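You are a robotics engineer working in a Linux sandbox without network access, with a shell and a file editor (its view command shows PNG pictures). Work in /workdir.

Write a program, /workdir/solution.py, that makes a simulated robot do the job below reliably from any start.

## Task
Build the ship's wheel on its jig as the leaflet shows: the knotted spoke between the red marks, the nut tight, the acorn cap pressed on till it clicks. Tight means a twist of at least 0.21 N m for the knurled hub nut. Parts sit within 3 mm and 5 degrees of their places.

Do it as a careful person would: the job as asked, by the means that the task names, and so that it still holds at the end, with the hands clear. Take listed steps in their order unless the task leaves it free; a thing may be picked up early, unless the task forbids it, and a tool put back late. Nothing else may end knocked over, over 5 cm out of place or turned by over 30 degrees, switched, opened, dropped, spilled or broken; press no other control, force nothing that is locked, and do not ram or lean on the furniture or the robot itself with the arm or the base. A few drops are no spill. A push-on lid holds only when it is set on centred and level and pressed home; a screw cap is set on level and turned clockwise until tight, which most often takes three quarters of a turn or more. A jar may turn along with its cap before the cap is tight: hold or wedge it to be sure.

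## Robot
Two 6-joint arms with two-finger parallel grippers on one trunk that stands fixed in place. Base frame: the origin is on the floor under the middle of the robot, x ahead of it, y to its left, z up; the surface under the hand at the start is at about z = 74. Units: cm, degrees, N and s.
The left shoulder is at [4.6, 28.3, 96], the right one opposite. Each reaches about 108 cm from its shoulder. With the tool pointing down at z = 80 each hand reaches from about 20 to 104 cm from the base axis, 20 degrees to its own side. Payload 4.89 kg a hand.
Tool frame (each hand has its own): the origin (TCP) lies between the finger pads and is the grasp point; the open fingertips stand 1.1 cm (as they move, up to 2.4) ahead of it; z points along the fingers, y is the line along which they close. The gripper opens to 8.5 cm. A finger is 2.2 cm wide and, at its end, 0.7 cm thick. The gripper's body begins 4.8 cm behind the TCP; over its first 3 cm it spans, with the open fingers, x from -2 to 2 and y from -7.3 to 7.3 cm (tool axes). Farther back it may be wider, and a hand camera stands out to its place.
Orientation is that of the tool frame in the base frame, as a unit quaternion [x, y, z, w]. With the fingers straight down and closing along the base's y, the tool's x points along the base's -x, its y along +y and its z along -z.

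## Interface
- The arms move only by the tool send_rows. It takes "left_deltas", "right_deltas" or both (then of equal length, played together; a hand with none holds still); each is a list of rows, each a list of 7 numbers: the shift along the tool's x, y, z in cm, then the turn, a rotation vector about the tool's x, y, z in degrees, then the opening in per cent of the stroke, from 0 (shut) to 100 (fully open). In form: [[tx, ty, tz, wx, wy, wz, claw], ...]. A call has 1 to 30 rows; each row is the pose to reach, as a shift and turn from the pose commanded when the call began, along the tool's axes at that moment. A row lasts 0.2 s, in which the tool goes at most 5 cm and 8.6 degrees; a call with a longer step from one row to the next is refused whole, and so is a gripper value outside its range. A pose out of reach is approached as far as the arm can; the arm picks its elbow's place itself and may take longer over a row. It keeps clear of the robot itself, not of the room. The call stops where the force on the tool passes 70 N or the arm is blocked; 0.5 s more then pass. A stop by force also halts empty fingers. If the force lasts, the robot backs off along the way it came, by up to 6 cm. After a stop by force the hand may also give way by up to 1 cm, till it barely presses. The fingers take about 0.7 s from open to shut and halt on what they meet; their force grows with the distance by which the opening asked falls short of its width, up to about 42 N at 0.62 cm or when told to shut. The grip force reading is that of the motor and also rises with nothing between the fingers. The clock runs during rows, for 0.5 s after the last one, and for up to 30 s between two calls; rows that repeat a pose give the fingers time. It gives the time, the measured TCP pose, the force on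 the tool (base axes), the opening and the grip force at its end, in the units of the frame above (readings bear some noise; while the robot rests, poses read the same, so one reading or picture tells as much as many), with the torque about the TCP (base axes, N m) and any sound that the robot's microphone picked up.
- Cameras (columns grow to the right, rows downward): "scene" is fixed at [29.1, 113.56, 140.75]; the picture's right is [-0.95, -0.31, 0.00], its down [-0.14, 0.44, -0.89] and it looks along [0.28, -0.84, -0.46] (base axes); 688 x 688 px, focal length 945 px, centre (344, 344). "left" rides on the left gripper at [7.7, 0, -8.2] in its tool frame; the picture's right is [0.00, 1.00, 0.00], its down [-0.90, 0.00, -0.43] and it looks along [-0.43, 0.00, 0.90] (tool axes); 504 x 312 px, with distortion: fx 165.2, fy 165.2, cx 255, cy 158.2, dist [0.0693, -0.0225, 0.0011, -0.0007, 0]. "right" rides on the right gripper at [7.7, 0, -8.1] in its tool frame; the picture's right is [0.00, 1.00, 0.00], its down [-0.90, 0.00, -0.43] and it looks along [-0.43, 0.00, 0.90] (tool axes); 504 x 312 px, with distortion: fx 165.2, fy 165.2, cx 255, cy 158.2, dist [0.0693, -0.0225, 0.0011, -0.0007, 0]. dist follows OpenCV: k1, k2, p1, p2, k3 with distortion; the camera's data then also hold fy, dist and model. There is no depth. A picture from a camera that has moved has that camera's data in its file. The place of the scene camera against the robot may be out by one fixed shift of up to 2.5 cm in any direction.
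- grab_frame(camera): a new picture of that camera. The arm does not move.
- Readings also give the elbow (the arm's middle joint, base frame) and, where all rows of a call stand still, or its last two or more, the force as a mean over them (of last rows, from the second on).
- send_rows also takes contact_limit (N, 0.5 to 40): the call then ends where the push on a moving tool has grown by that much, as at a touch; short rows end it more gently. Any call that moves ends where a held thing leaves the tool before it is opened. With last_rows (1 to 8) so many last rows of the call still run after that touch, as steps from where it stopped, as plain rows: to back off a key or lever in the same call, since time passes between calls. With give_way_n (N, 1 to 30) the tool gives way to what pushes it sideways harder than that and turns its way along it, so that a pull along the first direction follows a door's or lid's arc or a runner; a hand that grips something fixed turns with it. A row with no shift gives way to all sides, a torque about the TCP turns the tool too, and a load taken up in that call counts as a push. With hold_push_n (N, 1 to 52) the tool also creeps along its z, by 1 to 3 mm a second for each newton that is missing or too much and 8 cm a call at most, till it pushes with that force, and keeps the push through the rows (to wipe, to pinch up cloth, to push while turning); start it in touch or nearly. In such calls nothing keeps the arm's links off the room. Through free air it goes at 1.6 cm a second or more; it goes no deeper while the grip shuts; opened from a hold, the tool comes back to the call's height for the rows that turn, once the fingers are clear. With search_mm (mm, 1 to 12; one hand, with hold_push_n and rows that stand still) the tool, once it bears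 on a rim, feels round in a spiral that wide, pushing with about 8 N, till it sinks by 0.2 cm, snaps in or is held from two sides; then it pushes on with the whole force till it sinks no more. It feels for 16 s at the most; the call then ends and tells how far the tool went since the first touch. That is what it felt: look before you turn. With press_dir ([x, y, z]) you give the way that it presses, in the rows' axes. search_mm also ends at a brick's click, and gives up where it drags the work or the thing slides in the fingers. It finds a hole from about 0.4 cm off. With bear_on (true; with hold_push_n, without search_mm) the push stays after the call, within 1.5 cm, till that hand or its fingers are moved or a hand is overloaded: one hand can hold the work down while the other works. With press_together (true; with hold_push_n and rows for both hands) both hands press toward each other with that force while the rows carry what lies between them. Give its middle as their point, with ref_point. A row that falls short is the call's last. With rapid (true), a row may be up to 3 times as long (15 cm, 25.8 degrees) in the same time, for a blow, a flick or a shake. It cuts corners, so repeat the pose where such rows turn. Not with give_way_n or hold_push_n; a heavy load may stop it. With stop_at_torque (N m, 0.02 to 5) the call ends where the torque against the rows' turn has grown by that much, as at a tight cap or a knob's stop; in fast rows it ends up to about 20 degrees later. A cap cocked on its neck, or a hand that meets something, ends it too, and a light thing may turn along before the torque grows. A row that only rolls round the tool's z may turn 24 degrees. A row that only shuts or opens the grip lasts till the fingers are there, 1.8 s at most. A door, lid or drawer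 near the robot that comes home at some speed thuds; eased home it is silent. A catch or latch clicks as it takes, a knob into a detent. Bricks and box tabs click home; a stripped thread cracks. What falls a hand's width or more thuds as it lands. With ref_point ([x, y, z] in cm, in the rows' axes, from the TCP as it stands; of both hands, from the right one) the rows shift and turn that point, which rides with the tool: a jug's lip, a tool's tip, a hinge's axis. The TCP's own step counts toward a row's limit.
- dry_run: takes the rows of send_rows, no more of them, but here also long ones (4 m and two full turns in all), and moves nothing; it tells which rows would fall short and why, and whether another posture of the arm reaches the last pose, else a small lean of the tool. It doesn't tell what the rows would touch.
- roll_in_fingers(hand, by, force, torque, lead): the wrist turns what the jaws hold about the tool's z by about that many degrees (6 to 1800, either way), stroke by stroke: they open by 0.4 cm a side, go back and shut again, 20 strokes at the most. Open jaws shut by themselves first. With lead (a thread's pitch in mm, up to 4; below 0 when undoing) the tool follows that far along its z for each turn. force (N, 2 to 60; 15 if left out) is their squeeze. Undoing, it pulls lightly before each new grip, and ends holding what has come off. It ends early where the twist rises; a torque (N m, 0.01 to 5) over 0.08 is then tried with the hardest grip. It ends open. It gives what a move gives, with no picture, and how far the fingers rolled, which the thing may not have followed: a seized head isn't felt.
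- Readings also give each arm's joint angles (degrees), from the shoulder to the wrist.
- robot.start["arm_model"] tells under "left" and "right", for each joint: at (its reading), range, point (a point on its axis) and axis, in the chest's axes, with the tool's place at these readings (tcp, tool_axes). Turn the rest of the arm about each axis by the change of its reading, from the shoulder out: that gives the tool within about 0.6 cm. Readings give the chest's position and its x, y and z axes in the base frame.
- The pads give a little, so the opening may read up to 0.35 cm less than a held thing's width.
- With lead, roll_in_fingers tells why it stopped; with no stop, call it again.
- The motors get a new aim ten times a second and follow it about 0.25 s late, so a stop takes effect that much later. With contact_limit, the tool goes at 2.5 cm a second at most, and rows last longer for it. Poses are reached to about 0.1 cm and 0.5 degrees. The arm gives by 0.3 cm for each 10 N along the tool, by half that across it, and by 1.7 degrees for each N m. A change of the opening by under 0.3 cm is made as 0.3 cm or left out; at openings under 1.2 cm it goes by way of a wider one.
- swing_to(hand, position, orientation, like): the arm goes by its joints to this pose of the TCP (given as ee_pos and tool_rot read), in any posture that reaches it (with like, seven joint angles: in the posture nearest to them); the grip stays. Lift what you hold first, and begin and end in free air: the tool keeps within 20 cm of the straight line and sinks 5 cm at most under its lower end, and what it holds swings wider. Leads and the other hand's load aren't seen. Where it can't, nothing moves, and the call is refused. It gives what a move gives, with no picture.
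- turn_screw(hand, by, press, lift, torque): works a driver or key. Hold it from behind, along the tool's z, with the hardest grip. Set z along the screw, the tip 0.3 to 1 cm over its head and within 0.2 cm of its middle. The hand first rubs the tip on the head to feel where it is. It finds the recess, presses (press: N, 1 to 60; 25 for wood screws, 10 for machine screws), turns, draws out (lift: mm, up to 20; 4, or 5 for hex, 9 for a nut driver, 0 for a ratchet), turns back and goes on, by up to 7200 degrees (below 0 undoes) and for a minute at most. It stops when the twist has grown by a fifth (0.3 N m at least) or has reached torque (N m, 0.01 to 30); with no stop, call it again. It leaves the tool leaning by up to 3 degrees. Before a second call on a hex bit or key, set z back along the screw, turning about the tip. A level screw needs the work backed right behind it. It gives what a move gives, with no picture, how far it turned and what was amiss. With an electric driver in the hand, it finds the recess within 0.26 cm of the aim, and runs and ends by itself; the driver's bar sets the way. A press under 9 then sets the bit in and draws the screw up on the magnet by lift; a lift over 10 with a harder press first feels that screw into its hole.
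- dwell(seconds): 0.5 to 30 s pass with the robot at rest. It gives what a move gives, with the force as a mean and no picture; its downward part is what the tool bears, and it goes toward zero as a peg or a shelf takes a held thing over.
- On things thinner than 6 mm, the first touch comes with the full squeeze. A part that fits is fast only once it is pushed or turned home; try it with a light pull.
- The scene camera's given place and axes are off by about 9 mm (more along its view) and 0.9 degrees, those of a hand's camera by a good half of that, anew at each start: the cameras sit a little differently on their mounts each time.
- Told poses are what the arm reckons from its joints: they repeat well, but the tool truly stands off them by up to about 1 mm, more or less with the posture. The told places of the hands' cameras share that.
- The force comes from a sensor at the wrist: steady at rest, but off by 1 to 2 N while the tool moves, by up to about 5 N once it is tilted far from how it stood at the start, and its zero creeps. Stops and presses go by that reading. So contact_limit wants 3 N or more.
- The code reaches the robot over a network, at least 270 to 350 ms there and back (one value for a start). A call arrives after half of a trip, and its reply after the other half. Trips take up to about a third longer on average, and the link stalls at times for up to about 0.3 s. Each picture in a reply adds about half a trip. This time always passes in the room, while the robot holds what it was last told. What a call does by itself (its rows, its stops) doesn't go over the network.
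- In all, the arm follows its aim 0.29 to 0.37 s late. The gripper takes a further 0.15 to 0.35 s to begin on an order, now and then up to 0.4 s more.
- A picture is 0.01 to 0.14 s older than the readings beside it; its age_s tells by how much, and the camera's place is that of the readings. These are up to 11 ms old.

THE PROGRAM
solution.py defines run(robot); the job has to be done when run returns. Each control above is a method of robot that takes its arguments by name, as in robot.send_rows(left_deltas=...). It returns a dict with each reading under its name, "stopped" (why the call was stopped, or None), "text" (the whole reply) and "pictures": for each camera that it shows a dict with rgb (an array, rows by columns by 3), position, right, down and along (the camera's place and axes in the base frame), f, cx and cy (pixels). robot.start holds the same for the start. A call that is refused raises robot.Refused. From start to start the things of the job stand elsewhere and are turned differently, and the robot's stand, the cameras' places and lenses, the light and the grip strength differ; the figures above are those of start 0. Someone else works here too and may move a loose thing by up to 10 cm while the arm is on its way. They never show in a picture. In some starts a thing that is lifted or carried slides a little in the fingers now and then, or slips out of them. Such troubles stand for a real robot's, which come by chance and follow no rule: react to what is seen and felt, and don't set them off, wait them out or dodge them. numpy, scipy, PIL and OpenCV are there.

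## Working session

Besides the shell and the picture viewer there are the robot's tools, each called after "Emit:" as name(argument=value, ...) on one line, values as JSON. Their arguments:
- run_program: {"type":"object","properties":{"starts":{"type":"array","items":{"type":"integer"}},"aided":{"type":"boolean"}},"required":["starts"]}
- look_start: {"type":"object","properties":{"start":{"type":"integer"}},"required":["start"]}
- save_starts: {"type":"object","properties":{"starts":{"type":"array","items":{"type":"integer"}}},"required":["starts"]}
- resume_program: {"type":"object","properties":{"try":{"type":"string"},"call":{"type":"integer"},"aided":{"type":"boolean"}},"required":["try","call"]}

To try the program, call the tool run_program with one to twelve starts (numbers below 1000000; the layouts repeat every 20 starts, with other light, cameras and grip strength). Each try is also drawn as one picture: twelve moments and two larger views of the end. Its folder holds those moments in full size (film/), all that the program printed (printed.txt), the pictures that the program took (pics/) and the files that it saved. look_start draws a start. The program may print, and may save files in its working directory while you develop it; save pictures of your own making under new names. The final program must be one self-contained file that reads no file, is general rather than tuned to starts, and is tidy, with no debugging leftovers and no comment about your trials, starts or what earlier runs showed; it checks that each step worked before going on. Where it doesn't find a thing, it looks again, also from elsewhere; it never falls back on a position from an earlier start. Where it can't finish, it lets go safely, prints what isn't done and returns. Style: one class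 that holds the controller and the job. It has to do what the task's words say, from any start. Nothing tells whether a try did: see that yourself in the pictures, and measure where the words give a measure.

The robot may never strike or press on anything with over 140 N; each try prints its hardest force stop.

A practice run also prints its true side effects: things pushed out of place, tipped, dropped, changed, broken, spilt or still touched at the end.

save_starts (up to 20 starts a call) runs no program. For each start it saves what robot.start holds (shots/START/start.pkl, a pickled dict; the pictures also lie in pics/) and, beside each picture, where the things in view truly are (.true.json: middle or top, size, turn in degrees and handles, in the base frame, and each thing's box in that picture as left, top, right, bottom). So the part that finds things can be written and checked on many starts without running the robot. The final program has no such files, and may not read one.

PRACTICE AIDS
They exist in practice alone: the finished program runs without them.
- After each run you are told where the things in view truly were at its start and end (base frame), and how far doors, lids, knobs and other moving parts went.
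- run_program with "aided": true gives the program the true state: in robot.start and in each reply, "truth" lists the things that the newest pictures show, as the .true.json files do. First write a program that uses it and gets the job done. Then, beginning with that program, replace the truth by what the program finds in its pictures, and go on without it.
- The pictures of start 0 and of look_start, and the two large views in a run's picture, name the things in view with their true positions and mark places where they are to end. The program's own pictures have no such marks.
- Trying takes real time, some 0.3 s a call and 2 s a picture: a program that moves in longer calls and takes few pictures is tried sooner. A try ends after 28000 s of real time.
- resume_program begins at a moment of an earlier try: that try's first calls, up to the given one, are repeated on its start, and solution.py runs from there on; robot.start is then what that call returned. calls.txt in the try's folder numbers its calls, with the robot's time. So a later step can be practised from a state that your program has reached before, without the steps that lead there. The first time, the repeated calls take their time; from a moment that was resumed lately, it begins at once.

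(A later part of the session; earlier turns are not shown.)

```bash
cd /workdir; ls; ls dev runs data; wc -l dev/p*.py; cat dev/p1_shapes.py
```

```text
data
dev
pics
runs
shots
solution.py
start0
tmp
data:
015_start1001.pkl
015_start1002.pkl
015_start1013.pkl
015_start1014.pkl

dev:
__pycache__
ba.py
base.py
build.py
devwrap.py
dv.py
e1.py
e10.py
e2.py
e3.py
e4.py
e5.py
e6.py
e7.py
e8.py
e9.py
efull.py
geo.py
harvest.py
m1.py
m2.py
m3.py
m4.py
m5.py
old.py
old_p4_v1.txt
p1_shapes.py
p2_vision.py
p3_room.py
p4_job.py
reach.py
summ.sh
t1.py
t10.py
t11.py
t2.py
t3.py
t4.py
t5.py
t6.py
t7.py
t8.py
t9.py
xlib.py

runs:
002_start0
003_start0
004_start0
005_start0
006_start0
007_start0
008_start0
009_start0
010_start0
011_start0
012_start0
013_start0
014_start0
015_start1001
015_start1002
015_start1013
015_start1014
  260 dev/p1_shapes.py
  389 dev/p2_vision.py
  100 dev/p3_room.py
  526 dev/p4_job.py
 1275 total
"""Builds the ship's wheel on its jig, in the order of the leaflet.

Each part is found by fitting its known edges to the hand cameras' pictures, is measured again in
the fingers right over its place, is lowered by feel, and is looked at once more after release.
Lengths are in cm, angles in degrees, poses are 4 x 4 matrices in the base frame.
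"""
from itertools import product
from types import SimpleNamespace

import cv2
import numpy as np
from numpy.linalg import inv, norm
from scipy.optimize import least_squares, linear_sum_assignment
from scipy.spatial import Delaunay, cKDTree
from scipy.spatial.transform import Rotation

HANDS = ("left", "right")
TABLE = 74.0            # rough height of the work top
TRAY = 1.2              # the tray's mat above the work top
JIG_HEIGHT = 1.4        # the jig's face above the mat
JIG_RADIUS = 13.5
SEAT = 0.8              # undersides of spokes and rim pieces above the jig's face
PLATE_SEAT = 2.6        # underside of the hub plate above the jig's face
STUD_TOP = 6.55
THREAD = 0.65           # the nut meets the thread this far above the plate
PITCH_MM = 1.25
NUT_TORQUE = 0.28       # N m; the job asks for 0.21 at least
STROKE = 8.5            # the gripper's full opening
FINGER_TIP = 2.4        # nearly shut fingertips ahead of the TCP


# ---------------------------------------------------------------- poses

def frame(position=(0, 0, 0), yaw=0.0, pitch=0.0, roll=0.0):
    angles = np.radians([yaw, pitch, roll])
    (cy, cp, cr), (sy, sp, sr) = np.cos(angles), np.sin(angles)
    return np.array([[cy * cp, cy * sp * sr - sy * cr, cy * sp * cr + sy * sr, position[0]],
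                     [sy * cp, sy * sp * sr + cy * cr, sy * sp * cr - cy * sr, position[1]],
                     [-sp, cp * sr, cp * cr, position[2]], [0, 0, 0, 1]])


def from_twist(twist):
    """The pose given by a shift and a rotation vector."""
    pose = np.eye(4)
    pose[:3, :3] = Rotation.from_rotvec(twist[3:6], degrees=True).as_matrix()
    pose[:3, 3] = twist[:3]
    return pose


def to_twist(pose):
    return np.r_[pose[:3, 3], Rotation.from_matrix(pose[:3, :3]).as_rotvec(degrees=True)]


def carry(pose, points):
    return np.asarray(points, float) @ pose[:3, :3].T + pose[:3, 3]


def raised(pose, height):
    return frame((0, 0, height)) @ pose


def heading(pose):
    """The turn about the vertical, taken from the y axis, which stays level when a tool tilts."""
    return np.degrees(np.arctan2(-pose[0, 1], pose[1, 1]))


def lean(pose):
    return np.degrees(np.arccos(np.clip(pose[2, 2], -1, 1)))


def wrap(angle):
    return (angle + 180.0) % 360.0 - 180.0


def polar(radius, angle, height=0.0):
    return np.array([radius * np.cos(np.radians(angle)), radius * np.sin(np.radians(angle)), height])


DOWN = frame(pitch=180)


# ---------------------------------------------------------------- shapes of the parts
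# edges: rows of a point and a tangent.  turned: outlines of round bodies, which depend on the eye.
# solids: convex bodies, each as ten bounding planes, that hide what lies behind them.

def line(a, b, count):
    a, b = np.array(a, float), np.array(b, float)
    along = (np.arange(count)[:, None] + 1.0) / (count + 1.0)
    return np.hstack([a + (b - a) * along, np.tile((b - a) / norm(b - a), (count, 1))])


def outline(corners, spacing):
    pairs = zip(corners, corners[1:] + corners[:1])
    return np.vstack([line(a, b, max(1, round(norm(np.subtract(a, b)) / spacing))) for a, b in pairs])


def arc(radius, height, count, start=0.0, end=360.0, centre=0.0):
    angles = start + (end - start) * (np.arange(count) + 0.5) / count
    return np.array([np.r_[polar(radius, a, height) + (centre, 0, 0), polar(1, a + 90)] for a in angles])


def prism_edges(profile, half_width, spacing):
    """Edges of a profile in the xz plane that is drawn out along y."""
    sides = [outline([(x, y, z) for x, z in profile], spacing) for y in (-half_width, half_width)]
    count = max(1, round(2 * half_width / spacing))
    return np.vstack(sides + [line((x, -half_width, z), (x, half_width, z), count) for x, z in profile])


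def block(low, high):
    planes = np.c_[np.vstack([np.eye(3), -np.eye(3)]), np.r_[high, np.negative(low)] - 0.03]
    return np.vstack([planes, planes[:4]])


def post(radius, bottom, top, centre=0.0):
    sides = [np.r_[polar(1, a), 0.92 * radius + centre * polar(1, a)[0]] for a in range(0, 360, 45)]
    return np.array(sides + [[0, 0, 1, top - 0.03], [0, 0, -1, -bottom - 0.03]])


def turned(origin, axis, stations, radii):
    radii = np.broadcast_to(radii, len(stations)).astype(float)
    return np.array(origin, float), np.array(axis, float), np.c_[stations, radii, np.gradient(radii, stations)]


def shape(edges, solids, round_bodies=()):
    return SimpleNamespace(edges=np.vstack(edges), solids=np.array(solids), turned=list(round_bodies))


def moved_solids(solids, pose):
    normals = solids[..., :3] @ pose[:3, :3].T
    return np.concatenate([normals, (solids[..., 3] + normals @ pose[:3, 3])[..., None]], -1)


def moved(body, pose):
    turn = pose[:3, :3]
    return shape([np.hstack([carry(pose, body.edges[:, :3]), body.edges[:, 3:] @ turn.T])],
                 moved_solids(body.solids, pose),
                 [(carry(pose, origin), turn @ axis, profile) for origin, axis, profile in body.turned])


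def joined(bodies):
    return shape([b.edges for b in bodies], np.vstack([b.solids for b in bodies]),
                 [t for b in bodies for t in b.turned])


def jig_shape():
    """Origin on the hub's axis at the jig's face, x toward the red marks."""
    fork = [(-1.78, 0), (1.78, 0), (1.78, 1.35), (1.06, 1.35), (1.06, 0.78), (-1.06, 0.78), (-1.06, 1.35), (-1.78, 1.35)]
    cradle = moved(shape([prism_edges(fork, 0.49, 0.7)],
                         [block((-1.78, -0.49, 0), (1.78, 0.49, 0.78)), block((1.06, -0.49, 0), (1.78, 0.49, 1.35)),
                          block((-1.78, -0.49, 0), (-1.06, 0.49, 1.35))]), frame((12.57, 0, 0), 90))
    pin = shape([np.zeros((0, 6))], [post(0.28, 0, 2.2, 3.4)], [turned((3.4, 0, 0), (0, 0, 1), [1.1, 1.4, 1.7], 0.28)])
    marks = [outline([(5.2, -1.55, 0), (7.77, 0, 0), (5.2, 1.55, 0)], 0.4)]
    marks += [outline([(11.88, 1.91 * s, 0), (12.89, 1.91 * s, 0), (12.89, 4.0 * s, 0), (11.88, 4.0 * s, 0)], 0.4)
              for s in (-1, 1)]
    disc = shape([arc(JIG_RADIUS, 0, 160), arc(4.37, 0.72, 48), arc(4.39, 0, 48), arc(2.05, 2.41, 24)] + marks,
                 [post(JIG_RADIUS, -JIG_HEIGHT, 0), post(4.37, 0, 0.72), post(2.05, 0, 2.41), post(0.43, 0, STUD_TOP)],
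                 [turned((0, 0, 0), (0, 0, 1), np.linspace(3.0, 6.2, 9), 0.39)])
    return joined([disc] + [moved(b, frame(yaw=a)) for a in range(0, 360, 45) for b in (cradle, pin)])


def spoke_shape(knotted):
    """As it lies on the wheel: origin on the hub's axis, level with the underside, x toward the handle."""
    notched = [(8.39, 0.05), (13.24, 0.05), (13.24, 1.8), (11.83, 1.8), (11.83, 0.91), (9.3, 0.91), (9.3, 1.8), (8.39, 1.8)]
    root = [(2.3, 0.05), (4.57, 0.05), (4.57, 1.8), (2.3, 1.8)]
    bodies = [turned((0, 0, 0.92), (1, 0, 0), [6.0, 6.4, 6.8, 7.2, 7.6], [0.70, 0.775, 0.775, 0.695, 0.615])]
    if not knotted:
        bodies.append(turned((0, 0, 0.92), (1, 0, 0), [13.7, 14.2, 14.8, 15.4, 16.0, 16.5, 17.0],
                             [0.54, 0.57, 0.66, 0.77, 0.83, 0.81, 0.675]))
    return shape([prism_edges(notched, 0.99, 0.45), prism_edges(root, 0.775, 0.45), arc(0.325, 1.8, 16, centre=3.4)],
                 [block((2.3, -0.775, 0), (4.57, 0.775, 1.8)), block((8.39, -0.99, 0), (13.24, 0.99, 0.91)),
                  block((8.39, -0.99, 0), (9.3, 0.99, 1.8)), block((11.83, -0.99, 0), (13.24, 0.99, 1.8)),
                  block((4.5, -0.45, 0.45), (8.4, 0.45, 1.4)), block((13.2, -0.45, 0.45), (17.2, 0.45, 1.4))], bodies)


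def rim_shape():
    """As it lies on the wheel: origin on the hub's axis, level with the underside, x through its middle."""
    inner, outer, lap, top, joint, shoulder = 9.39, 11.75, 0.95, 2.16, 0.09, 1.09

    def end(radius, setback):
        return 22.5 - np.degrees(np.arcsin(setback / radius))

    edges = [arc(r, top, 12, -21, 21) for r in (10.34, 10.85)]
    for r in (inner, outer):
        far, near = end(r, joint), end(r, shoulder)
        edges += [arc(r, top, 18, -far, far), arc(r, 0.05, 10, -near, near)]
        for s in (-1, 1):
            edges += [arc(r, lap, 2, s * near, s * far), line(polar(r, s * far, lap), polar(r, s * far, top), 3),
                      line(polar(r, s * near, 0), polar(r, s * near, lap), 2)]
    for s, (setback, z) in product((-1, 1), ((joint, top), (joint, lap), (shoulder, 0.05))):
        edges.append(line(polar(inner, s * end(inner, setback), z), polar(outer, s * end(outer, setback), z), 6))
    solids = []
    for bottom, setback in ((lap, joint), (0, shoulder)):
        for a in (-16.9, -5.6, 5.6, 16.9):
            slab = moved_solids(block((inner + 0.02, -1.3, bottom), (outer - 0.08, 1.3, top)), frame(yaw=a))
            slab[6:8] = [np.r_[polar(1, s * 112.5), -setback - 0.03] for s in (-1, 1)]
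            solids.append(slab)
    return shape(edges, solids)


def plate_shape():
    return shape([arc(4.19, 0.31, 56), arc(4.19, 0.08, 32), arc(1.45, 1.42, 24), arc(1.45, 0.34, 16), arc(0.515, 1.42, 16)],
                 [post(4.19, 0, 0.31), post(1.45, 0, 1.42)], [turned((0, 0, 0), (0, 0, 1), [0.6, 0.9, 1.2], 1.45)])


def nut_shape():
    return shape([arc(1.65, 1.2, 40), arc(1.65, 0.05, 32), arc(0.41, 1.2, 20)], [post(1.65, 0, 1.2)],
                 [turned((0, 0, 0), (0, 0, 1), [0.3, 0.6, 0.9], 1.68)])


def cap_shape():
    """The dome is a ball: a turned body without an axis of its own."""
    return shape([arc(0.88, 0.05, 24)], [post(0.88, 0, 1.3)],
                 [turned((0, 0, 0), (0, 0, 1), [0.3, 0.55, 0.8, 1.05], 0.88), turned((0, 0, 1.27), (0, 0, 0), [0, 1], 0.88)])


def gripper_solids(width):
    """What the fingers and their links hide, in the tool frame."""
    half, tip = width / 2, FINGER_TIP + 0.15 - 1.3 * (width / STROKE) ** 3
    finger = [((-1.2, half - 0.08, -3), (1.2, half + 0.85, tip)), ((-1.3, half + 0.3, -4), (1.3, half + 1.6, tip - 2.0)),
              ((-1.5, min(half, 0.5 * half + 0.6), -12), (1.5, 8, tip - 4.3))]
    return np.array([block(low, high) for low, high in finger] + [block((-1.9, -4, -12), (1.9, 4, -4.9))]
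                    + [block((a, -e, c), (d, -b, f)) for (a, b, c), (d, e, f) in finger])


def surface_points(body):
    rings = [origin + station * axis + radius * out for origin, axis, profile in body.turned
             for station, radius, _ in profile for out in np.vstack([np.eye(3), -np.eye(3)]) if out @ axis == 0]
    return np.vstack([body.edges[:, :3]] + rings)


def part_kind(body, size, middle, grip_at, grip_width, grip_turns, hover, grip_floor=0.0):
    """size: length, width, height.  hover: the height over its seat at which it is still clear of the jig."""
    return SimpleNamespace(shape=body, points=surface_points(body), length=size[0], height=size[2],
                           middle=np.array([middle, 0, size[2] / 2]), grip_at=grip_at, grip_width=grip_width,
                           grip_turns=grip_turns, grip_floor=grip_floor, hover=hover, is_round=len(grip_turns) > 2)


JIG = jig_shape()
JIG_POINTS = np.vstack([surface_points(JIG), arc(0.4, STUD_TOP, 6)[:, :3]])
ANY_TURN = tuple(range(0, 360, 30))
KINDS = {
    "king spoke": part_kind(spoke_shape(True), (15.4, 2.0, 1.8), 9.9, 9.5, 2.0, (0, 180), 2.5),
    "spoke": part_kind(spoke_shape(False), (15.2, 2.0, 1.8), 9.9, 9.5, 2.0, (0, 180), 2.5),
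    "rim piece": part_kind(rim_shape(), (9.0, 2.4, 2.2), 10.25, 10.55, 2.5, (90, 270), 3.0),
    "hub plate": part_kind(plate_shape(), (8.4, 8.4, 1.42), 0, 0, 2.9, ANY_TURN, 4.9, 0.3),
    "nut": part_kind(nut_shape(), (3.4, 3.4, 1.2), 0, 0, 3.3, ANY_TURN, 3.5),
    "cap": part_kind(cap_shape(), (1.8, 1.8, 2.15), 0, 0, 1.8, ANY_TURN, 2.0, 0.2),
}
KINDS["king spoke"].points = KINDS["spoke"].points

# The leaflet's steps: a part's name and its seats in the jig's frame.
STEPS = [
    ("king spoke", [frame((0, 0, SEAT))]),
    ("spoke", [frame((0, 0, SEAT), yaw) for yaw in range(45, 360, 45)]),
    ("rim piece", [frame((0, 0, SEAT), yaw + 22.5) for yaw in range(0, 360, 90)]),
    ("rim piece", [frame((0, 0, SEAT), yaw + 67.5) for yaw in range(0, 360, 90)]),
    ("hub plate", [frame((0, 0, PLATE_SEAT))]),
    ("nut", [frame((0, 0, PLATE_SEAT + 1.4))]),
    ("cap", [frame((0, 0, STUD_TOP - 1.0))]),
]
```

```bash
cd /workdir; cat dev/p2_vision.py
```

```text
# ---------------------------------------------------------------- fitting shapes to pictures

def told_pose(picture):
    u, _, vt = np.linalg.svd(np.column_stack([picture["right"], picture["down"], picture["along"]]))
    pose = np.eye(4)
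    pose[:3, :3] = u @ vt
    pose[:3, 3] = picture["position"]
    return pose


def make_view(picture, correction, mount, width):
    """A hand camera's picture with its corrected pose and the channels that edges are sought in."""
    told = told_pose(picture)
    rgb = np.asarray(picture["rgb"], np.float32)
    gain = 110.0 / max(np.percentile(rgb[:200].mean(2), 70), 20.0)
    channels = gain * np.dstack([rgb.mean(2), 1.6 * (rgb[..., 0] - rgb[..., 1]), rgb[..., 1] - rgb[..., 2]])
    tool = told @ inv(mount)
    return SimpleNamespace(told=told, pose=told @ correction, tool=tool, rgb=rgb * np.float32(gain),
                           channels=channels.astype(np.float32), dist=np.array(picture.get("dist", np.zeros(5)), float),
                           focal=np.array([picture["f"], picture.get("fy", picture["f"])]),
                           centre=np.array([picture["cx"], picture["cy"]]) - 0.5,
                           fingers=moved_solids(gripper_solids(width), tool))


def project(view, points):
    """Pixels of points; what is behind the camera or far off its axis lands outside the picture."""
    local = (points - view.pose[:3, 3]) @ view.pose[:3, :3]
    depth = np.maximum(local[..., 2], 1e-3)
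    x, y = local[..., 0] / depth, local[..., 1] / depth
    k1, k2, p1, p2, k3 = view.dist
    r2 = np.minimum(x * x + y * y, 2.8)
    radial = 1 + r2 * (k1 + r2 * (k2 + r2 * k3))
    pixels = np.stack([x * radial + 2 * p1 * x * y + p2 * (r2 + 2 * x * x),
                       y * radial + 2 * p2 * x * y + p1 * (r2 + 2 * y * y)], -1) * view.focal + view.centre
    return np.where((r2 < 2.8)[..., None], pixels, -50.0)


def inside(view, pixels, margin=4):
    return np.all((pixels > margin) & (pixels < np.array(view.rgb.shape[1::-1]) - 1 - margin), -1)


def sample(image, pixels, mode=cv2.INTER_LINEAR):
    pixels = np.asarray(pixels, np.float32)
    return cv2.remap(image, pixels[..., 0], pixels[..., 1], mode, borderMode=cv2.BORDER_REPLICATE)


def hidden(points, eye, solids):
    covered = np.zeros(len(points), bool)
    for first in range(0, len(solids), 16):
        planes = solids[first:first + 16]
        normals = planes[..., :3].reshape(-1, 3).T
        room = planes[..., 3].ravel() - points @ normals
        rate = (eye - points) @ normals
        rate[np.abs(rate) < 1e-9] = 1e-9
        at, rate = (room / rate).reshape(len(points), len(planes), 10), rate.reshape(len(points), len(planes), 10)
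        covered |= (np.where(rate < 0, at, 0).max(2) < np.where(rate > 0, at, 1).min(2)).any(1)
    return covered


def contour(origin, axis, profile, eye):
    """Where the lines of sight graze a turned body."""
    station, radius, slope = profile.T
    ball = not axis.any()
    height = (eye - origin) @ axis
    toward = eye - origin - height * axis
    distance = norm(toward) + 1e-9
    toward = toward / distance
    side = np.cross((0, 0, 1) if ball else axis, toward) + 1e-9
    side /= norm(side)
    if ball:
        up, sine = np.cross(toward, side), radius[0] / distance
        a = np.linspace(0.1, np.pi - 0.1, 16)[:, None]
        ring = sine * toward + np.sqrt(1 - sine * sine) * (np.cos(a) * side + np.sin(a) * up)
        return np.hstack([origin + radius[0] * ring, np.cos(a) * up - np.sin(a) * side])
    cosine = (radius + slope * (height - station)) / distance
    rows = []
    for sign in (-1, 1):
        out = cosine[:, None] * toward + sign * np.sqrt(np.maximum(1 - cosine ** 2, 0))[:, None] * side
        rows.append(np.hstack([origin + station[:, None] * axis + radius[:, None] * out,
                               axis + slope[:, None] * out])[np.abs(cosine) < 1])
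    return np.vstack(rows)


def visible_edges(view, body, pose, blockers=()):
    """The edge samples of a body, in its own frame, that this view can show."""
    to_body = inv(pose)
    eye = carry(to_body, view.pose[:3, 3])
    edges = np.vstack([body.edges] + [contour(*t, eye) for t in body.turned])
    edges = edges[inside(view, project(view, carry(pose, edges[:, :3])))]
    for solids in [body.solids] + [moved_solids(s, to_body) for s in (view.fingers, *blockers)]:
        edges = edges[~hidden(edges[:, :3], eye, solids)]
    return edges


def pixel_normals(view, points, tangents):
    pixels = project(view, points)
    along = project(view, points + 0.01 * tangents) - pixels
    along /= norm(along, axis=-1, keepdims=True) + 1e-12
    return pixels, np.stack([-along[..., 1], along[..., 0]], -1)


def nearest_edges(view, pixels, normals, reach):
    """For each pixel, the offset along its normal of the likeliest edge, and how clear that edge is."""
    count = 2 * int(np.ceil(2.2 * reach + 1.5))
    steps = 0.5 * np.arange(-count, count + 1)
    across = pixels[:, None] + steps[:, None] * normals[:, None]
    along = (normals[:, ::-1] * (1, -1))[:, None]
    values = sum(sample(view.channels, across + k * along, cv2.INTER_CUBIC) for k in (-1, 0, 1)) / 3
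    slope = norm(values[:, 3:] + values[:, 2:-1] - values[:, 1:-2] - values[:, :-3], axis=2) / 2
    steps = (steps[3:] + steps[:-3]) / 2
    peak = (slope[:, 1:-1] >= slope[:, 2:]) & (slope[:, 1:-1] > slope[:, :-2])
    merit = np.sqrt(slope[:, 1:-1]) * peak * np.exp(-0.5 * (steps[1:-1] / reach) ** 2)
    row, best = np.arange(len(pixels)), merit.argmax(1) + 1
    before, top, after = slope[row, best - 1], slope[row, best], slope[row, best + 1]
    between = np.clip(0.5 * (before - after) / np.minimum(before - 2 * top + after, -1e-6), -0.5, 0.5)
    return steps[best] + 0.5 * between, np.clip((top - 5) / 15, 0, 1) * (merit.max(1) > 0)


def fit(view, body, pose, pivot, slack, blockers=(), reaches=(3, 2, 1.4, 1, 0.8), start=np.zeros(6)):
    """Moves a body till its edges lie on the picture's.

    It shifts along and turns about the axes of pivot, each as freely as slack says. The result's
    match is the share of its visible edges that the picture bears out.
    """
    local, twist = inv(pivot) @ pose, np.array(start, float)
    stiffness = np.diag(1.0 / np.square(slack))
    for reach in reaches:
        now = pivot @ from_twist(twist) @ local
        edges = visible_edges(view, body, now, blockers)
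        if len(edges) < 12:
            return SimpleNamespace(pose=now, match=0.0, count=len(edges))
        points = carry(now, edges[:, :3])
        pixels, normals = pixel_normals(view, points, edges[:, 3:] @ now[:3, :3].T)
        offset, clear = nearest_edges(view, pixels, normals, reach)
        pull = np.column_stack([((project(view, points + 1e-3 * axis) - pixels) * normals).sum(1) / 1e-3
                                for axis in pivot[:3, :3].T])
        lever = carry(inv(pivot), points) - twist[:3]
        jacobian = np.hstack([pull, np.radians(np.cross(lever, pull))])
        step = np.zeros(6)
        for _ in range(6):
            weight = 2.0 * clear / (1 + ((jacobian @ step - offset) / (0.4 * reach)) ** 2)
            step = np.linalg.solve(jacobian.T @ (jacobian * weight[:, None]) + stiffness,
                                   jacobian.T @ (weight * offset) - stiffness @ twist)
        twist += step
    match = np.mean(np.minimum(2 * clear, 1) * (np.abs(jacobian @ step - offset) < 0.6))
    return SimpleNamespace(pose=pivot @ from_twist(twist) @ local, match=float(match), count=len(edges))


def search(view, body, pose, pivot, slack, spans, blockers=(), tries=4):
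    """As fit, from the most promising of a grid of twists; spans holds the values of each component."""
    twists = np.array(list(product(*spans)), float)
    edges = visible_edges(view, body, pose, blockers)
    if len(edges) < 12:
        return fit(view, body, pose, pivot, slack, blockers)
    edges = edges[::1 + len(edges) // 120]
    local = inv(pivot) @ pose
    turns = pivot[:3, :3] @ Rotation.from_rotvec(twists[:, 3:], degrees=True).as_matrix()
    points = carry(local, edges[:, :3]) @ turns.transpose(0, 2, 1) + carry(pivot, twists[:, :3])[:, None]
    pixels, normals = pixel_normals(view, points, edges[:, 3:] @ local[:3, :3].T @ turns.transpose(0, 2, 1))
    smooth = cv2.GaussianBlur(view.channels, (0, 0), 1.0)
    slope = norm(sample(smooth, pixels + 1.3 * normals) - sample(smooth, pixels - 1.3 * normals), axis=2)
    merit = (np.minimum(slope, 30) * inside(view, pixels)).mean(1)
    step = np.array([abs(span[1] - span[0]) if len(span) > 1 else 1.0 for span in spans])
    results = [fit(view, body, pose, pivot, slack, blockers)]
    for _ in range(tries):
        best = twists[merit.argmax()]
        results.append(fit(view, body, pose, pivot, slack, blockers, (2, 1.4, 1, 0.8), best))
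        merit[np.all(np.abs(twists - best) < 1.5 * step, 1)] = 0
    return max(results, key=lambda result: result.match * min(result.count, len(edges)))


def span(half, step):
    return np.arange(-half, half + step / 2, step)


# ---------------------------------------------------------------- finding things in a view from above

CELL = 0.2


def plan_view(view, centre, half_size, height):
    """The picture as seen from straight above, if all of it lay at this height. Rows run along x."""
    x, y = np.meshgrid(centre[0] + span(half_size[0], CELL), centre[1] + span(half_size[1], CELL), indexing="ij")
    points = np.dstack([x, y, np.full_like(x, height)])
    pixels = project(view, points)
    coarse = points[::3, ::3]
    covered = hidden(coarse.reshape(-1, 3), view.pose[:3, 3], view.fingers).reshape(coarse.shape[:2])
    covered = np.kron(cv2.dilate(covered.astype(np.uint8), np.ones((3, 3))), np.ones((3, 3)))[:x.shape[0], :x.shape[1]]
    colour = np.log(sample(cv2.GaussianBlur(view.rgb, (0, 0), 0.6), pixels) + 8)
    return SimpleNamespace(points=points, seen=inside(view, pixels, 2) & (covered == 0), light=colour.mean(2),
                           red=colour[..., 0] - colour[..., 1], yellow=colour[..., 1] - colour[..., 2])


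def ring(inner, outer):
    axis = span(CELL * np.ceil(outer / CELL), CELL)
    radius = np.hypot(*np.meshgrid(axis, axis))
    return ((radius >= inner) & (radius <= outer)).astype(np.float32)


def mean_under(plan, values, kernel, least=0.6):
    """The mean of the seen values under a kernel, at each cell; nan where too little is seen."""
    kernel = kernel / kernel.sum()
    share, total = (cv2.filter2D(image.astype(np.float32), -1, kernel, borderType=cv2.BORDER_CONSTANT)
                    for image in (plan.seen, values * plan.seen))
    return np.where(share > least, total / np.maximum(share, 1e-3), np.nan)


def peaks(score, least, spacing, most):
    score, found = np.nan_to_num(score, nan=-9.0).astype(np.float32), []
    while len(found) < most and score.max() > least:
        cell = np.unravel_index(score.argmax(), score.shape)
        found.append(cell)
        cv2.circle(score, (int(cell[1]), int(cell[0])), int(spacing / CELL), -9.0, -1)
    return found


def find_jig(view, body, near, half_size):
    """The jig's pose: a warm disc on a grey mat, turned so that its red marks match. None if it isn't there."""
    plan = plan_view(view, near, (half_size, half_size), near[2])
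    warm = np.minimum(plan.yellow + plan.red, np.percentile((plan.yellow + plan.red)[plan.seen], 15) + 0.4)
    score = mean_under(plan, warm, ring(11.5, 13.2), 0.45) - mean_under(plan, warm, ring(13.8, 15.5), 0.45)
    marks = np.array([(5.8, -0.6, 0), (5.8, 0.6, 0), (6.6, 0, 0), (12.4, 3, 0), (12.4, -3, 0)])
    for cell in peaks(score, 0.12, 5, 3):
        centre = plan.points[cell]
        poses = [frame(centre, yaw) for yaw in range(0, 360, 2)]
        spots = np.array([carry(pose, marks) for pose in poses])
        redness = sample(plan.red * plan.seen, ((spots - plan.points[0, 0])[..., 1::-1]) / CELL).mean(1)
        pose = poses[redness.argmax()]
        found = fit(view, body, pose, pose, (1, 1, 1, 1, 1, 3), reaches=(5, 4, 3, 2, 1.4, 1, 0.8))
        if found.match > 0.4 and redness.max() > np.median(redness) + 0.15:
            return found.pose
    return None


def footprint(name):
    """Corners of a wooden part's outline from above, about its middle."""
    if name == "rim piece":
        corners = [polar(r, a)[:2] for r, angles in ((9.4, span(22, 5.5)), (11.75, -span(22, 5.5))) for a in angles]
    else:
        half = [(2.3, 0.8), (4.6, 0.8), (5, 0.6), (6.6, 0.8), (8.3, 0.6), (8.4, 1), (13.2, 1), (13.3, 0.55), (16.2, 0.85), (17.5, 0.4)]
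        corners = half + [(x, -y) for x, y in half[::-1]]
    return np.array(corners) - KINDS[name].middle[:2]


def wood_guesses(plan, wood, name):
    """Places and turns at which the outline of a wooden part fits the wood-coloured cells."""
    size = 2 * int((KINDS[name].length / 2 + 1.5) / CELL) + 1
    scores, yaws = [], range(0, 360 if name == "rim piece" else 180, 6)
    for yaw in yaws:
        corners = footprint(name) @ frame(yaw=yaw)[:2, :2].T / CELL + size // 2
        core = cv2.fillPoly(np.zeros((size, size), np.float32), [np.int32(16 * corners[:, ::-1])], 1.0, shift=4)
        around = cv2.dilate(core, np.uint8(ring(0, 1.0))) - cv2.dilate(core, np.uint8(ring(0, 0.3)))
        scores.append(mean_under(plan, wood, core, 0.75) - 0.8 * mean_under(plan, wood, around))
    scores = np.nan_to_num(scores, nan=-9.0)
    score, guesses = scores.max(0).astype(np.float32), []
    while len(guesses) < 14 and score.max() > 0.42:
        cell = np.unravel_index(score.argmax(), score.shape)
        yaw = yaws[scores[:, cell[0], cell[1]].argmax()]
        guesses.append((plan.points[cell], yaw))
        corners = np.int32(footprint(name) @ frame(yaw=yaw)[:2, :2].T / CELL + cell)[:, ::-1]
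        cv2.polylines(cv2.fillPoly(score, [corners], -9.0), [corners], True, -9.0, int(2 / CELL))
    return guesses


def mat_colours(plan, jig):
    """Each cell's colour against that of the mat round the jig."""
    radius = norm(plan.points[..., :2] - jig[:2, 3], axis=2)
    close = plan.seen & (radius > JIG_RADIUS + 0.7) & (radius < 2 * JIG_RADIUS)
    if close.sum() < 200:
        close = plan.seen
    warm = plan.red + plan.yellow
    mat = close & (warm < np.percentile(warm[close], 25))
    return (plan.red - np.median(plan.red[mat]), plan.yellow - np.median(plan.yellow[mat]),
            plan.light - np.percentile(plan.light[mat], 70))


def part_guesses(plan, jig, names):
    """Rough places and turns of things that look like these parts."""
    red, yellow, light = mat_colours(plan, jig)
    off_jig = norm(plan.points[..., :2] - jig[:2, 3], axis=2) > JIG_RADIUS
    glare = np.clip((light - 0.3) / 0.15, 0, 1) * off_jig
    wood = np.maximum(np.clip((red - 0.3 * yellow - 0.12) / 0.2, 0, 1), glare)
    brass = np.maximum(np.clip((yellow - 0.7 * red - 0.15) / 0.2, 0, 1), glare)
    guesses = []
    for name in {"spoke" if "spoke" in name else name for name in names}:
        if name == "nut":
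            bright = mean_under(plan, light, ring(0.6, 1.3)) - mean_under(plan, light, ring(0, 0.25))
            cells = peaks(bright - 3 * mean_under(plan, np.maximum(red, yellow), ring(0.6, 1.3)), 0.25, 1.5, 3)
        elif KINDS[name].is_round:
            radius = KINDS[name].length / 2
            cells = peaks(mean_under(plan, brass, ring(0, radius))
                          - mean_under(plan, np.maximum(brass, wood), ring(radius + 0.5, radius + 1.3)), 0.4, radius + 1, 3)
        else:
            guesses += [(name, *guess) for guess in wood_guesses(plan, wood, name)]
            continue
        guesses += [(name, plan.points[cell], 0) for cell in cells]
    return guesses


def has_knot(view, pose):
    """Whether most of a spoke's handle is pale cord rather than wood."""
    def redness(stations):
        spots = np.array([[(x, y, 1.5) for x in stations] for y in span(0.45, 0.15)])
        colour = np.log(sample(view.rgb, project(view, carry(pose, spots))) + 8)
        return colour[..., 0] - colour[..., 1]
    return np.median(redness(np.linspace(14.6, 16.2, 9))) < 0.55 * np.percentile(redness(np.linspace(5.8, 8.0, 9)), 70)


def lying_pose(name, middle, yaw, floor):
    return frame((middle[0], middle[1], floor), yaw) @ frame((-KINDS[name].middle[0], 0, 0))


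def fit_lying(view, name, pose, spread=0.6, blockers=()):
    """Fits a part that rests on something level near this pose."""
    kind = KINDS[name]
    pivot = frame(carry(pose, kind.middle), heading(pose))
    turns = [0] if kind.is_round else span(10 * spread, 2)
    spans = (span(spread, 0.15), span(spread, 0.15), [0], [0], [0], turns)
    return search(view, kind.shape, pose, pivot, (1, 1, 0.04, 0.3, 0.3, 1e-3 if kind.is_round else 10), spans, blockers, 2)


def new_part(name, found):
    return SimpleNamespace(name=name, pose=found.pose, match=found.match, count=found.count)


def without(things, *unwanted):
    return [thing for thing in things if not any(thing is other for other in unwanted)]


def points_of(part):
    return carry(part.pose, KINDS[part.name].points)


def middle_of(part):
    return carry(part.pose, KINDS[part.name].middle)


def solids_of(parts):
    return [moved_solids(KINDS[part.name].shape.solids, part.pose) for part in parts]


def overlap(a, b):
    """Whether two parts would take up the same room."""
    small, large = sorted((a, b), key=lambda part: KINDS[part.name].length)
    if large.name == "hub plate":
        return norm(middle_of(a) - middle_of(b)) < 4
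    return np.mean(cKDTree(points_of(large)).query(points_of(small))[0] < 0.7) > 0.25


def recognise(view, jig, names, blockers):
    """The parts of these kinds that a view shows lying on the mat."""
    floor = jig[2, 3] - JIG_HEIGHT
    plan = plan_view(view, (jig[0, 3], view.pose[1, 3]), (22, 28), floor + 1.3)
    fits = []
    for name, middle, yaw in part_guesses(plan, jig, names):
        if norm(middle[:2] - jig[:2, 3]) < JIG_RADIUS:
            continue
        turns = (0,) if KINDS[name].is_round else (0, 180)
        found = max((fit_lying(view, name, lying_pose(name, middle, yaw + turn, floor), blockers=blockers)
                     for turn in turns), key=lambda found: found.match * found.count)
        if 0.4 < found.match < 0.75:
            found = fit_lying(view, name, found.pose, 0.9, blockers)
        if found.match > 0.55:
            fits.append(new_part("king spoke" if name == "spoke" and has_knot(view, found.pose) else name, found))
    parts = []
    for part in sorted(fits, key=lambda part: -part.match * part.count):
        if not any(overlap(part, other) for other in parts):
            parts.append(part)
    return parts


def hand_eye(sightings):
    """The camera's true pose against its told one, and the jig's pose, from views that each show the jig."""
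    spots = np.array([polar(12.5, a) for a in range(0, 360, 30)] + [polar(3, a, 2) for a in range(0, 360, 90)])

    def errors(twists):
        correction, jig = from_twist(twists[:6]), sightings[0][1] @ from_twist(twists[6:])
        rows = [0.3 * twists[:6], 10 * np.degrees(jig[:2, 2])]
        for view, seen in sightings:
            pixels = project(view, carry(seen, spots))
            shown = inside(view, pixels)
            expected = project(view, carry(view.pose @ inv(view.told @ correction) @ jig, spots))
            rows.append((expected - pixels)[shown].ravel())
        return np.concatenate(rows)

    twists = least_squares(errors, np.zeros(12), loss="soft_l1").x
    return from_twist(twists[:6]), sightings[0][1] @ from_twist(twists[6:]), np.median(np.abs(errors(twists)[8:]))
```

```bash
cd /workdir; cat dev/p3_room.py
```

```text
# ---------------------------------------------------------------- reach, room and grips

def arm_links(start, hand):
    """The lengths that limit an arm's reach, from its joint model."""
    model = start["arm_model"][hand]
    joints, across = np.array(model["point"]), np.array(model["axis"][1])
    along = np.array(model["tool_axes"][2])
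    wrist = joints[6] + along * ((joints[5] - joints[6]) @ along)

    def length(a, b):
        return norm(np.cross(b - a, across))

    return SimpleNamespace(base=np.r_[joints[0, :2], joints[1, 2]] + start["chest position"],
                           offset=(wrist - joints[0]) @ across, forearm_end=length(joints[4], wrist),
                           span=length(joints[1], joints[3]) + length(joints[3], joints[4]),
                           hand=(model["tcp"] - wrist) @ along)


def posture(arm, pose):
    """How much stretch the arm has to spare at a tool pose, its wrist's roll, and the bearing of its plane."""
    wrist = pose[:3, 3] - arm.hand * pose[:3, 2] - arm.base
    bearing = np.degrees(np.arctan2(wrist[1], wrist[0]) - np.arcsin(arm.offset / max(np.hypot(*wrist[:2]), 20)))
    across = polar(1, bearing + 90)
    ahead = np.cross(pose[:3, 2], across)
    ahead /= norm(ahead)
    spare = arm.span - norm(wrist - arm.forearm_end * ahead - arm.offset * across)
    return spare, np.degrees(np.arctan2(pose[:3, 1] @ ahead, -pose[:3, 0] @ ahead)), bearing


def can_reach(arm, *poses, spare=1.1):
    return all(left > spare and abs(roll) < 170 - 2 * spare for left, roll, _ in (posture(arm, pose) for pose in poses))


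def pulled_in(arm, pose):
    """The pose, drawn toward the shoulder as far as it is out of reach."""
    spare, _, bearing = posture(arm, pose)
    return frame(polar(1.05 * min(spare - 1.0, 0), bearing)) @ pose


def way_between(arm, start, goal, step):
    """Poses one row apart. The tool turns about the vertical whichever way its wrist allows."""
    (_, first_roll, first_bearing), (_, last_roll, last_bearing) = posture(arm, start), posture(arm, goal)
    by_wrist = first_roll - last_roll + last_bearing - first_bearing
    swing = by_wrist + wrap(heading(goal) - heading(start) - by_wrist)
    rest = np.r_[0, 0, 0, to_twist(inv(frame(yaw=swing) @ start) @ goal)[3:]]
    shift = goal[:3, 3] - start[:3, 3]
    count = int(np.ceil(max(norm(shift) / step, (abs(swing) + norm(rest)) / 7.6, 1)))
    poses = []
    for share in np.arange(1, count + 1) / count:
        pose = frame(yaw=share * swing) @ start @ from_twist(share * rest)
        pose[:3, 3] = start[:3, 3] + share * shift
        poses.append(pose)
    return poses


def hand_points(opening):
    """The lowest corners of the fingers, their links and the camera, in the tool frame."""
    half = opening / 2
    tiers = [(1.1, half + 0.7, FINGER_TIP), (1.1, half, FINGER_TIP), (1.1, half + 0.7, 0.6), (2, half + 3, -1.2), (2, 7.3, -4.8)]
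    return np.array([(sx * x, sy * y, z) for x, y, z in tiers for sx in (-1, 0, 1) for sy in (-1, 1)]
                    + [(x, y, -5.5) for x in (5, 7.5, 10) for y in (-2, 0, 2)])


def hand_room(tool, opening, points):
    """How far the nearest of these points is from the hand, the space between its fingers included."""
    x, y, z = carry(inv(tool), points).T
    boxes = [(1.1, opening / 2 + 0.7, FINGER_TIP), (2, opening / 2 + 3, -1.2), (3.8, 7.3, -4.8)]
    gaps = [np.maximum(np.maximum(np.abs(x) - a, np.abs(y) - b), z - c).min() for a, b, c in boxes]
    return min(*gaps, np.sqrt((x - 7.7) ** 2 + y ** 2 + (z + 8.2) ** 2).min() - 3)


def height_map(points, margin):
    """A function that gives the top of what stands within a margin of each place."""
    origin = points[:, :2].min(0) - 2 * margin
    cells = ((points[:, :2] - origin) / 0.4).astype(int)
    tops = np.full(cells.max(0) + int(5 * margin) + 2, points[:, 2].min(), np.float32)
    np.maximum.at(tops, tuple(cells.T), points[:, 2])
    tops = cv2.dilate(tops, np.uint8(ring(0, margin / 2)))

    def top(places):
        return tops[tuple(np.clip(((places[:, :2] - origin) / 0.4).astype(int), 0, np.array(tops.shape) - 1).T)]

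    return top


def grip(name, turn, tilt, roll=0):
    """How a part is taken: the tool in the part's frame before and after the pads square it up, and their gap.

    With a tilt the fingers point away from the camera's side; a roll leans the line along which they close.
    """
    kind = KINDS[name]
    (cos_tilt, cos_roll), (sin_tilt, sin_roll) = np.cos(np.radians([tilt, roll])), np.abs(np.sin(np.radians([tilt, roll])))
    opening = kind.grip_width * cos_roll + kind.height * sin_roll + 1.0
    height = (kind.grip_floor + kind.height) / 2
    depth = (height - kind.grip_floor - 0.15 - 1.1 * sin_tilt - (opening / 2 + 0.7) * sin_roll) / (cos_tilt * cos_roll)
    centre, back = frame((kind.grip_at, 0, height), turn, -tilt), DOWN @ frame((0, 0, depth - FINGER_TIP))
    return SimpleNamespace(before=centre @ frame(roll=roll) @ back, after=centre @ back, opening=opening,
                           turn=turn, tilt=tilt, roll=roll)
```

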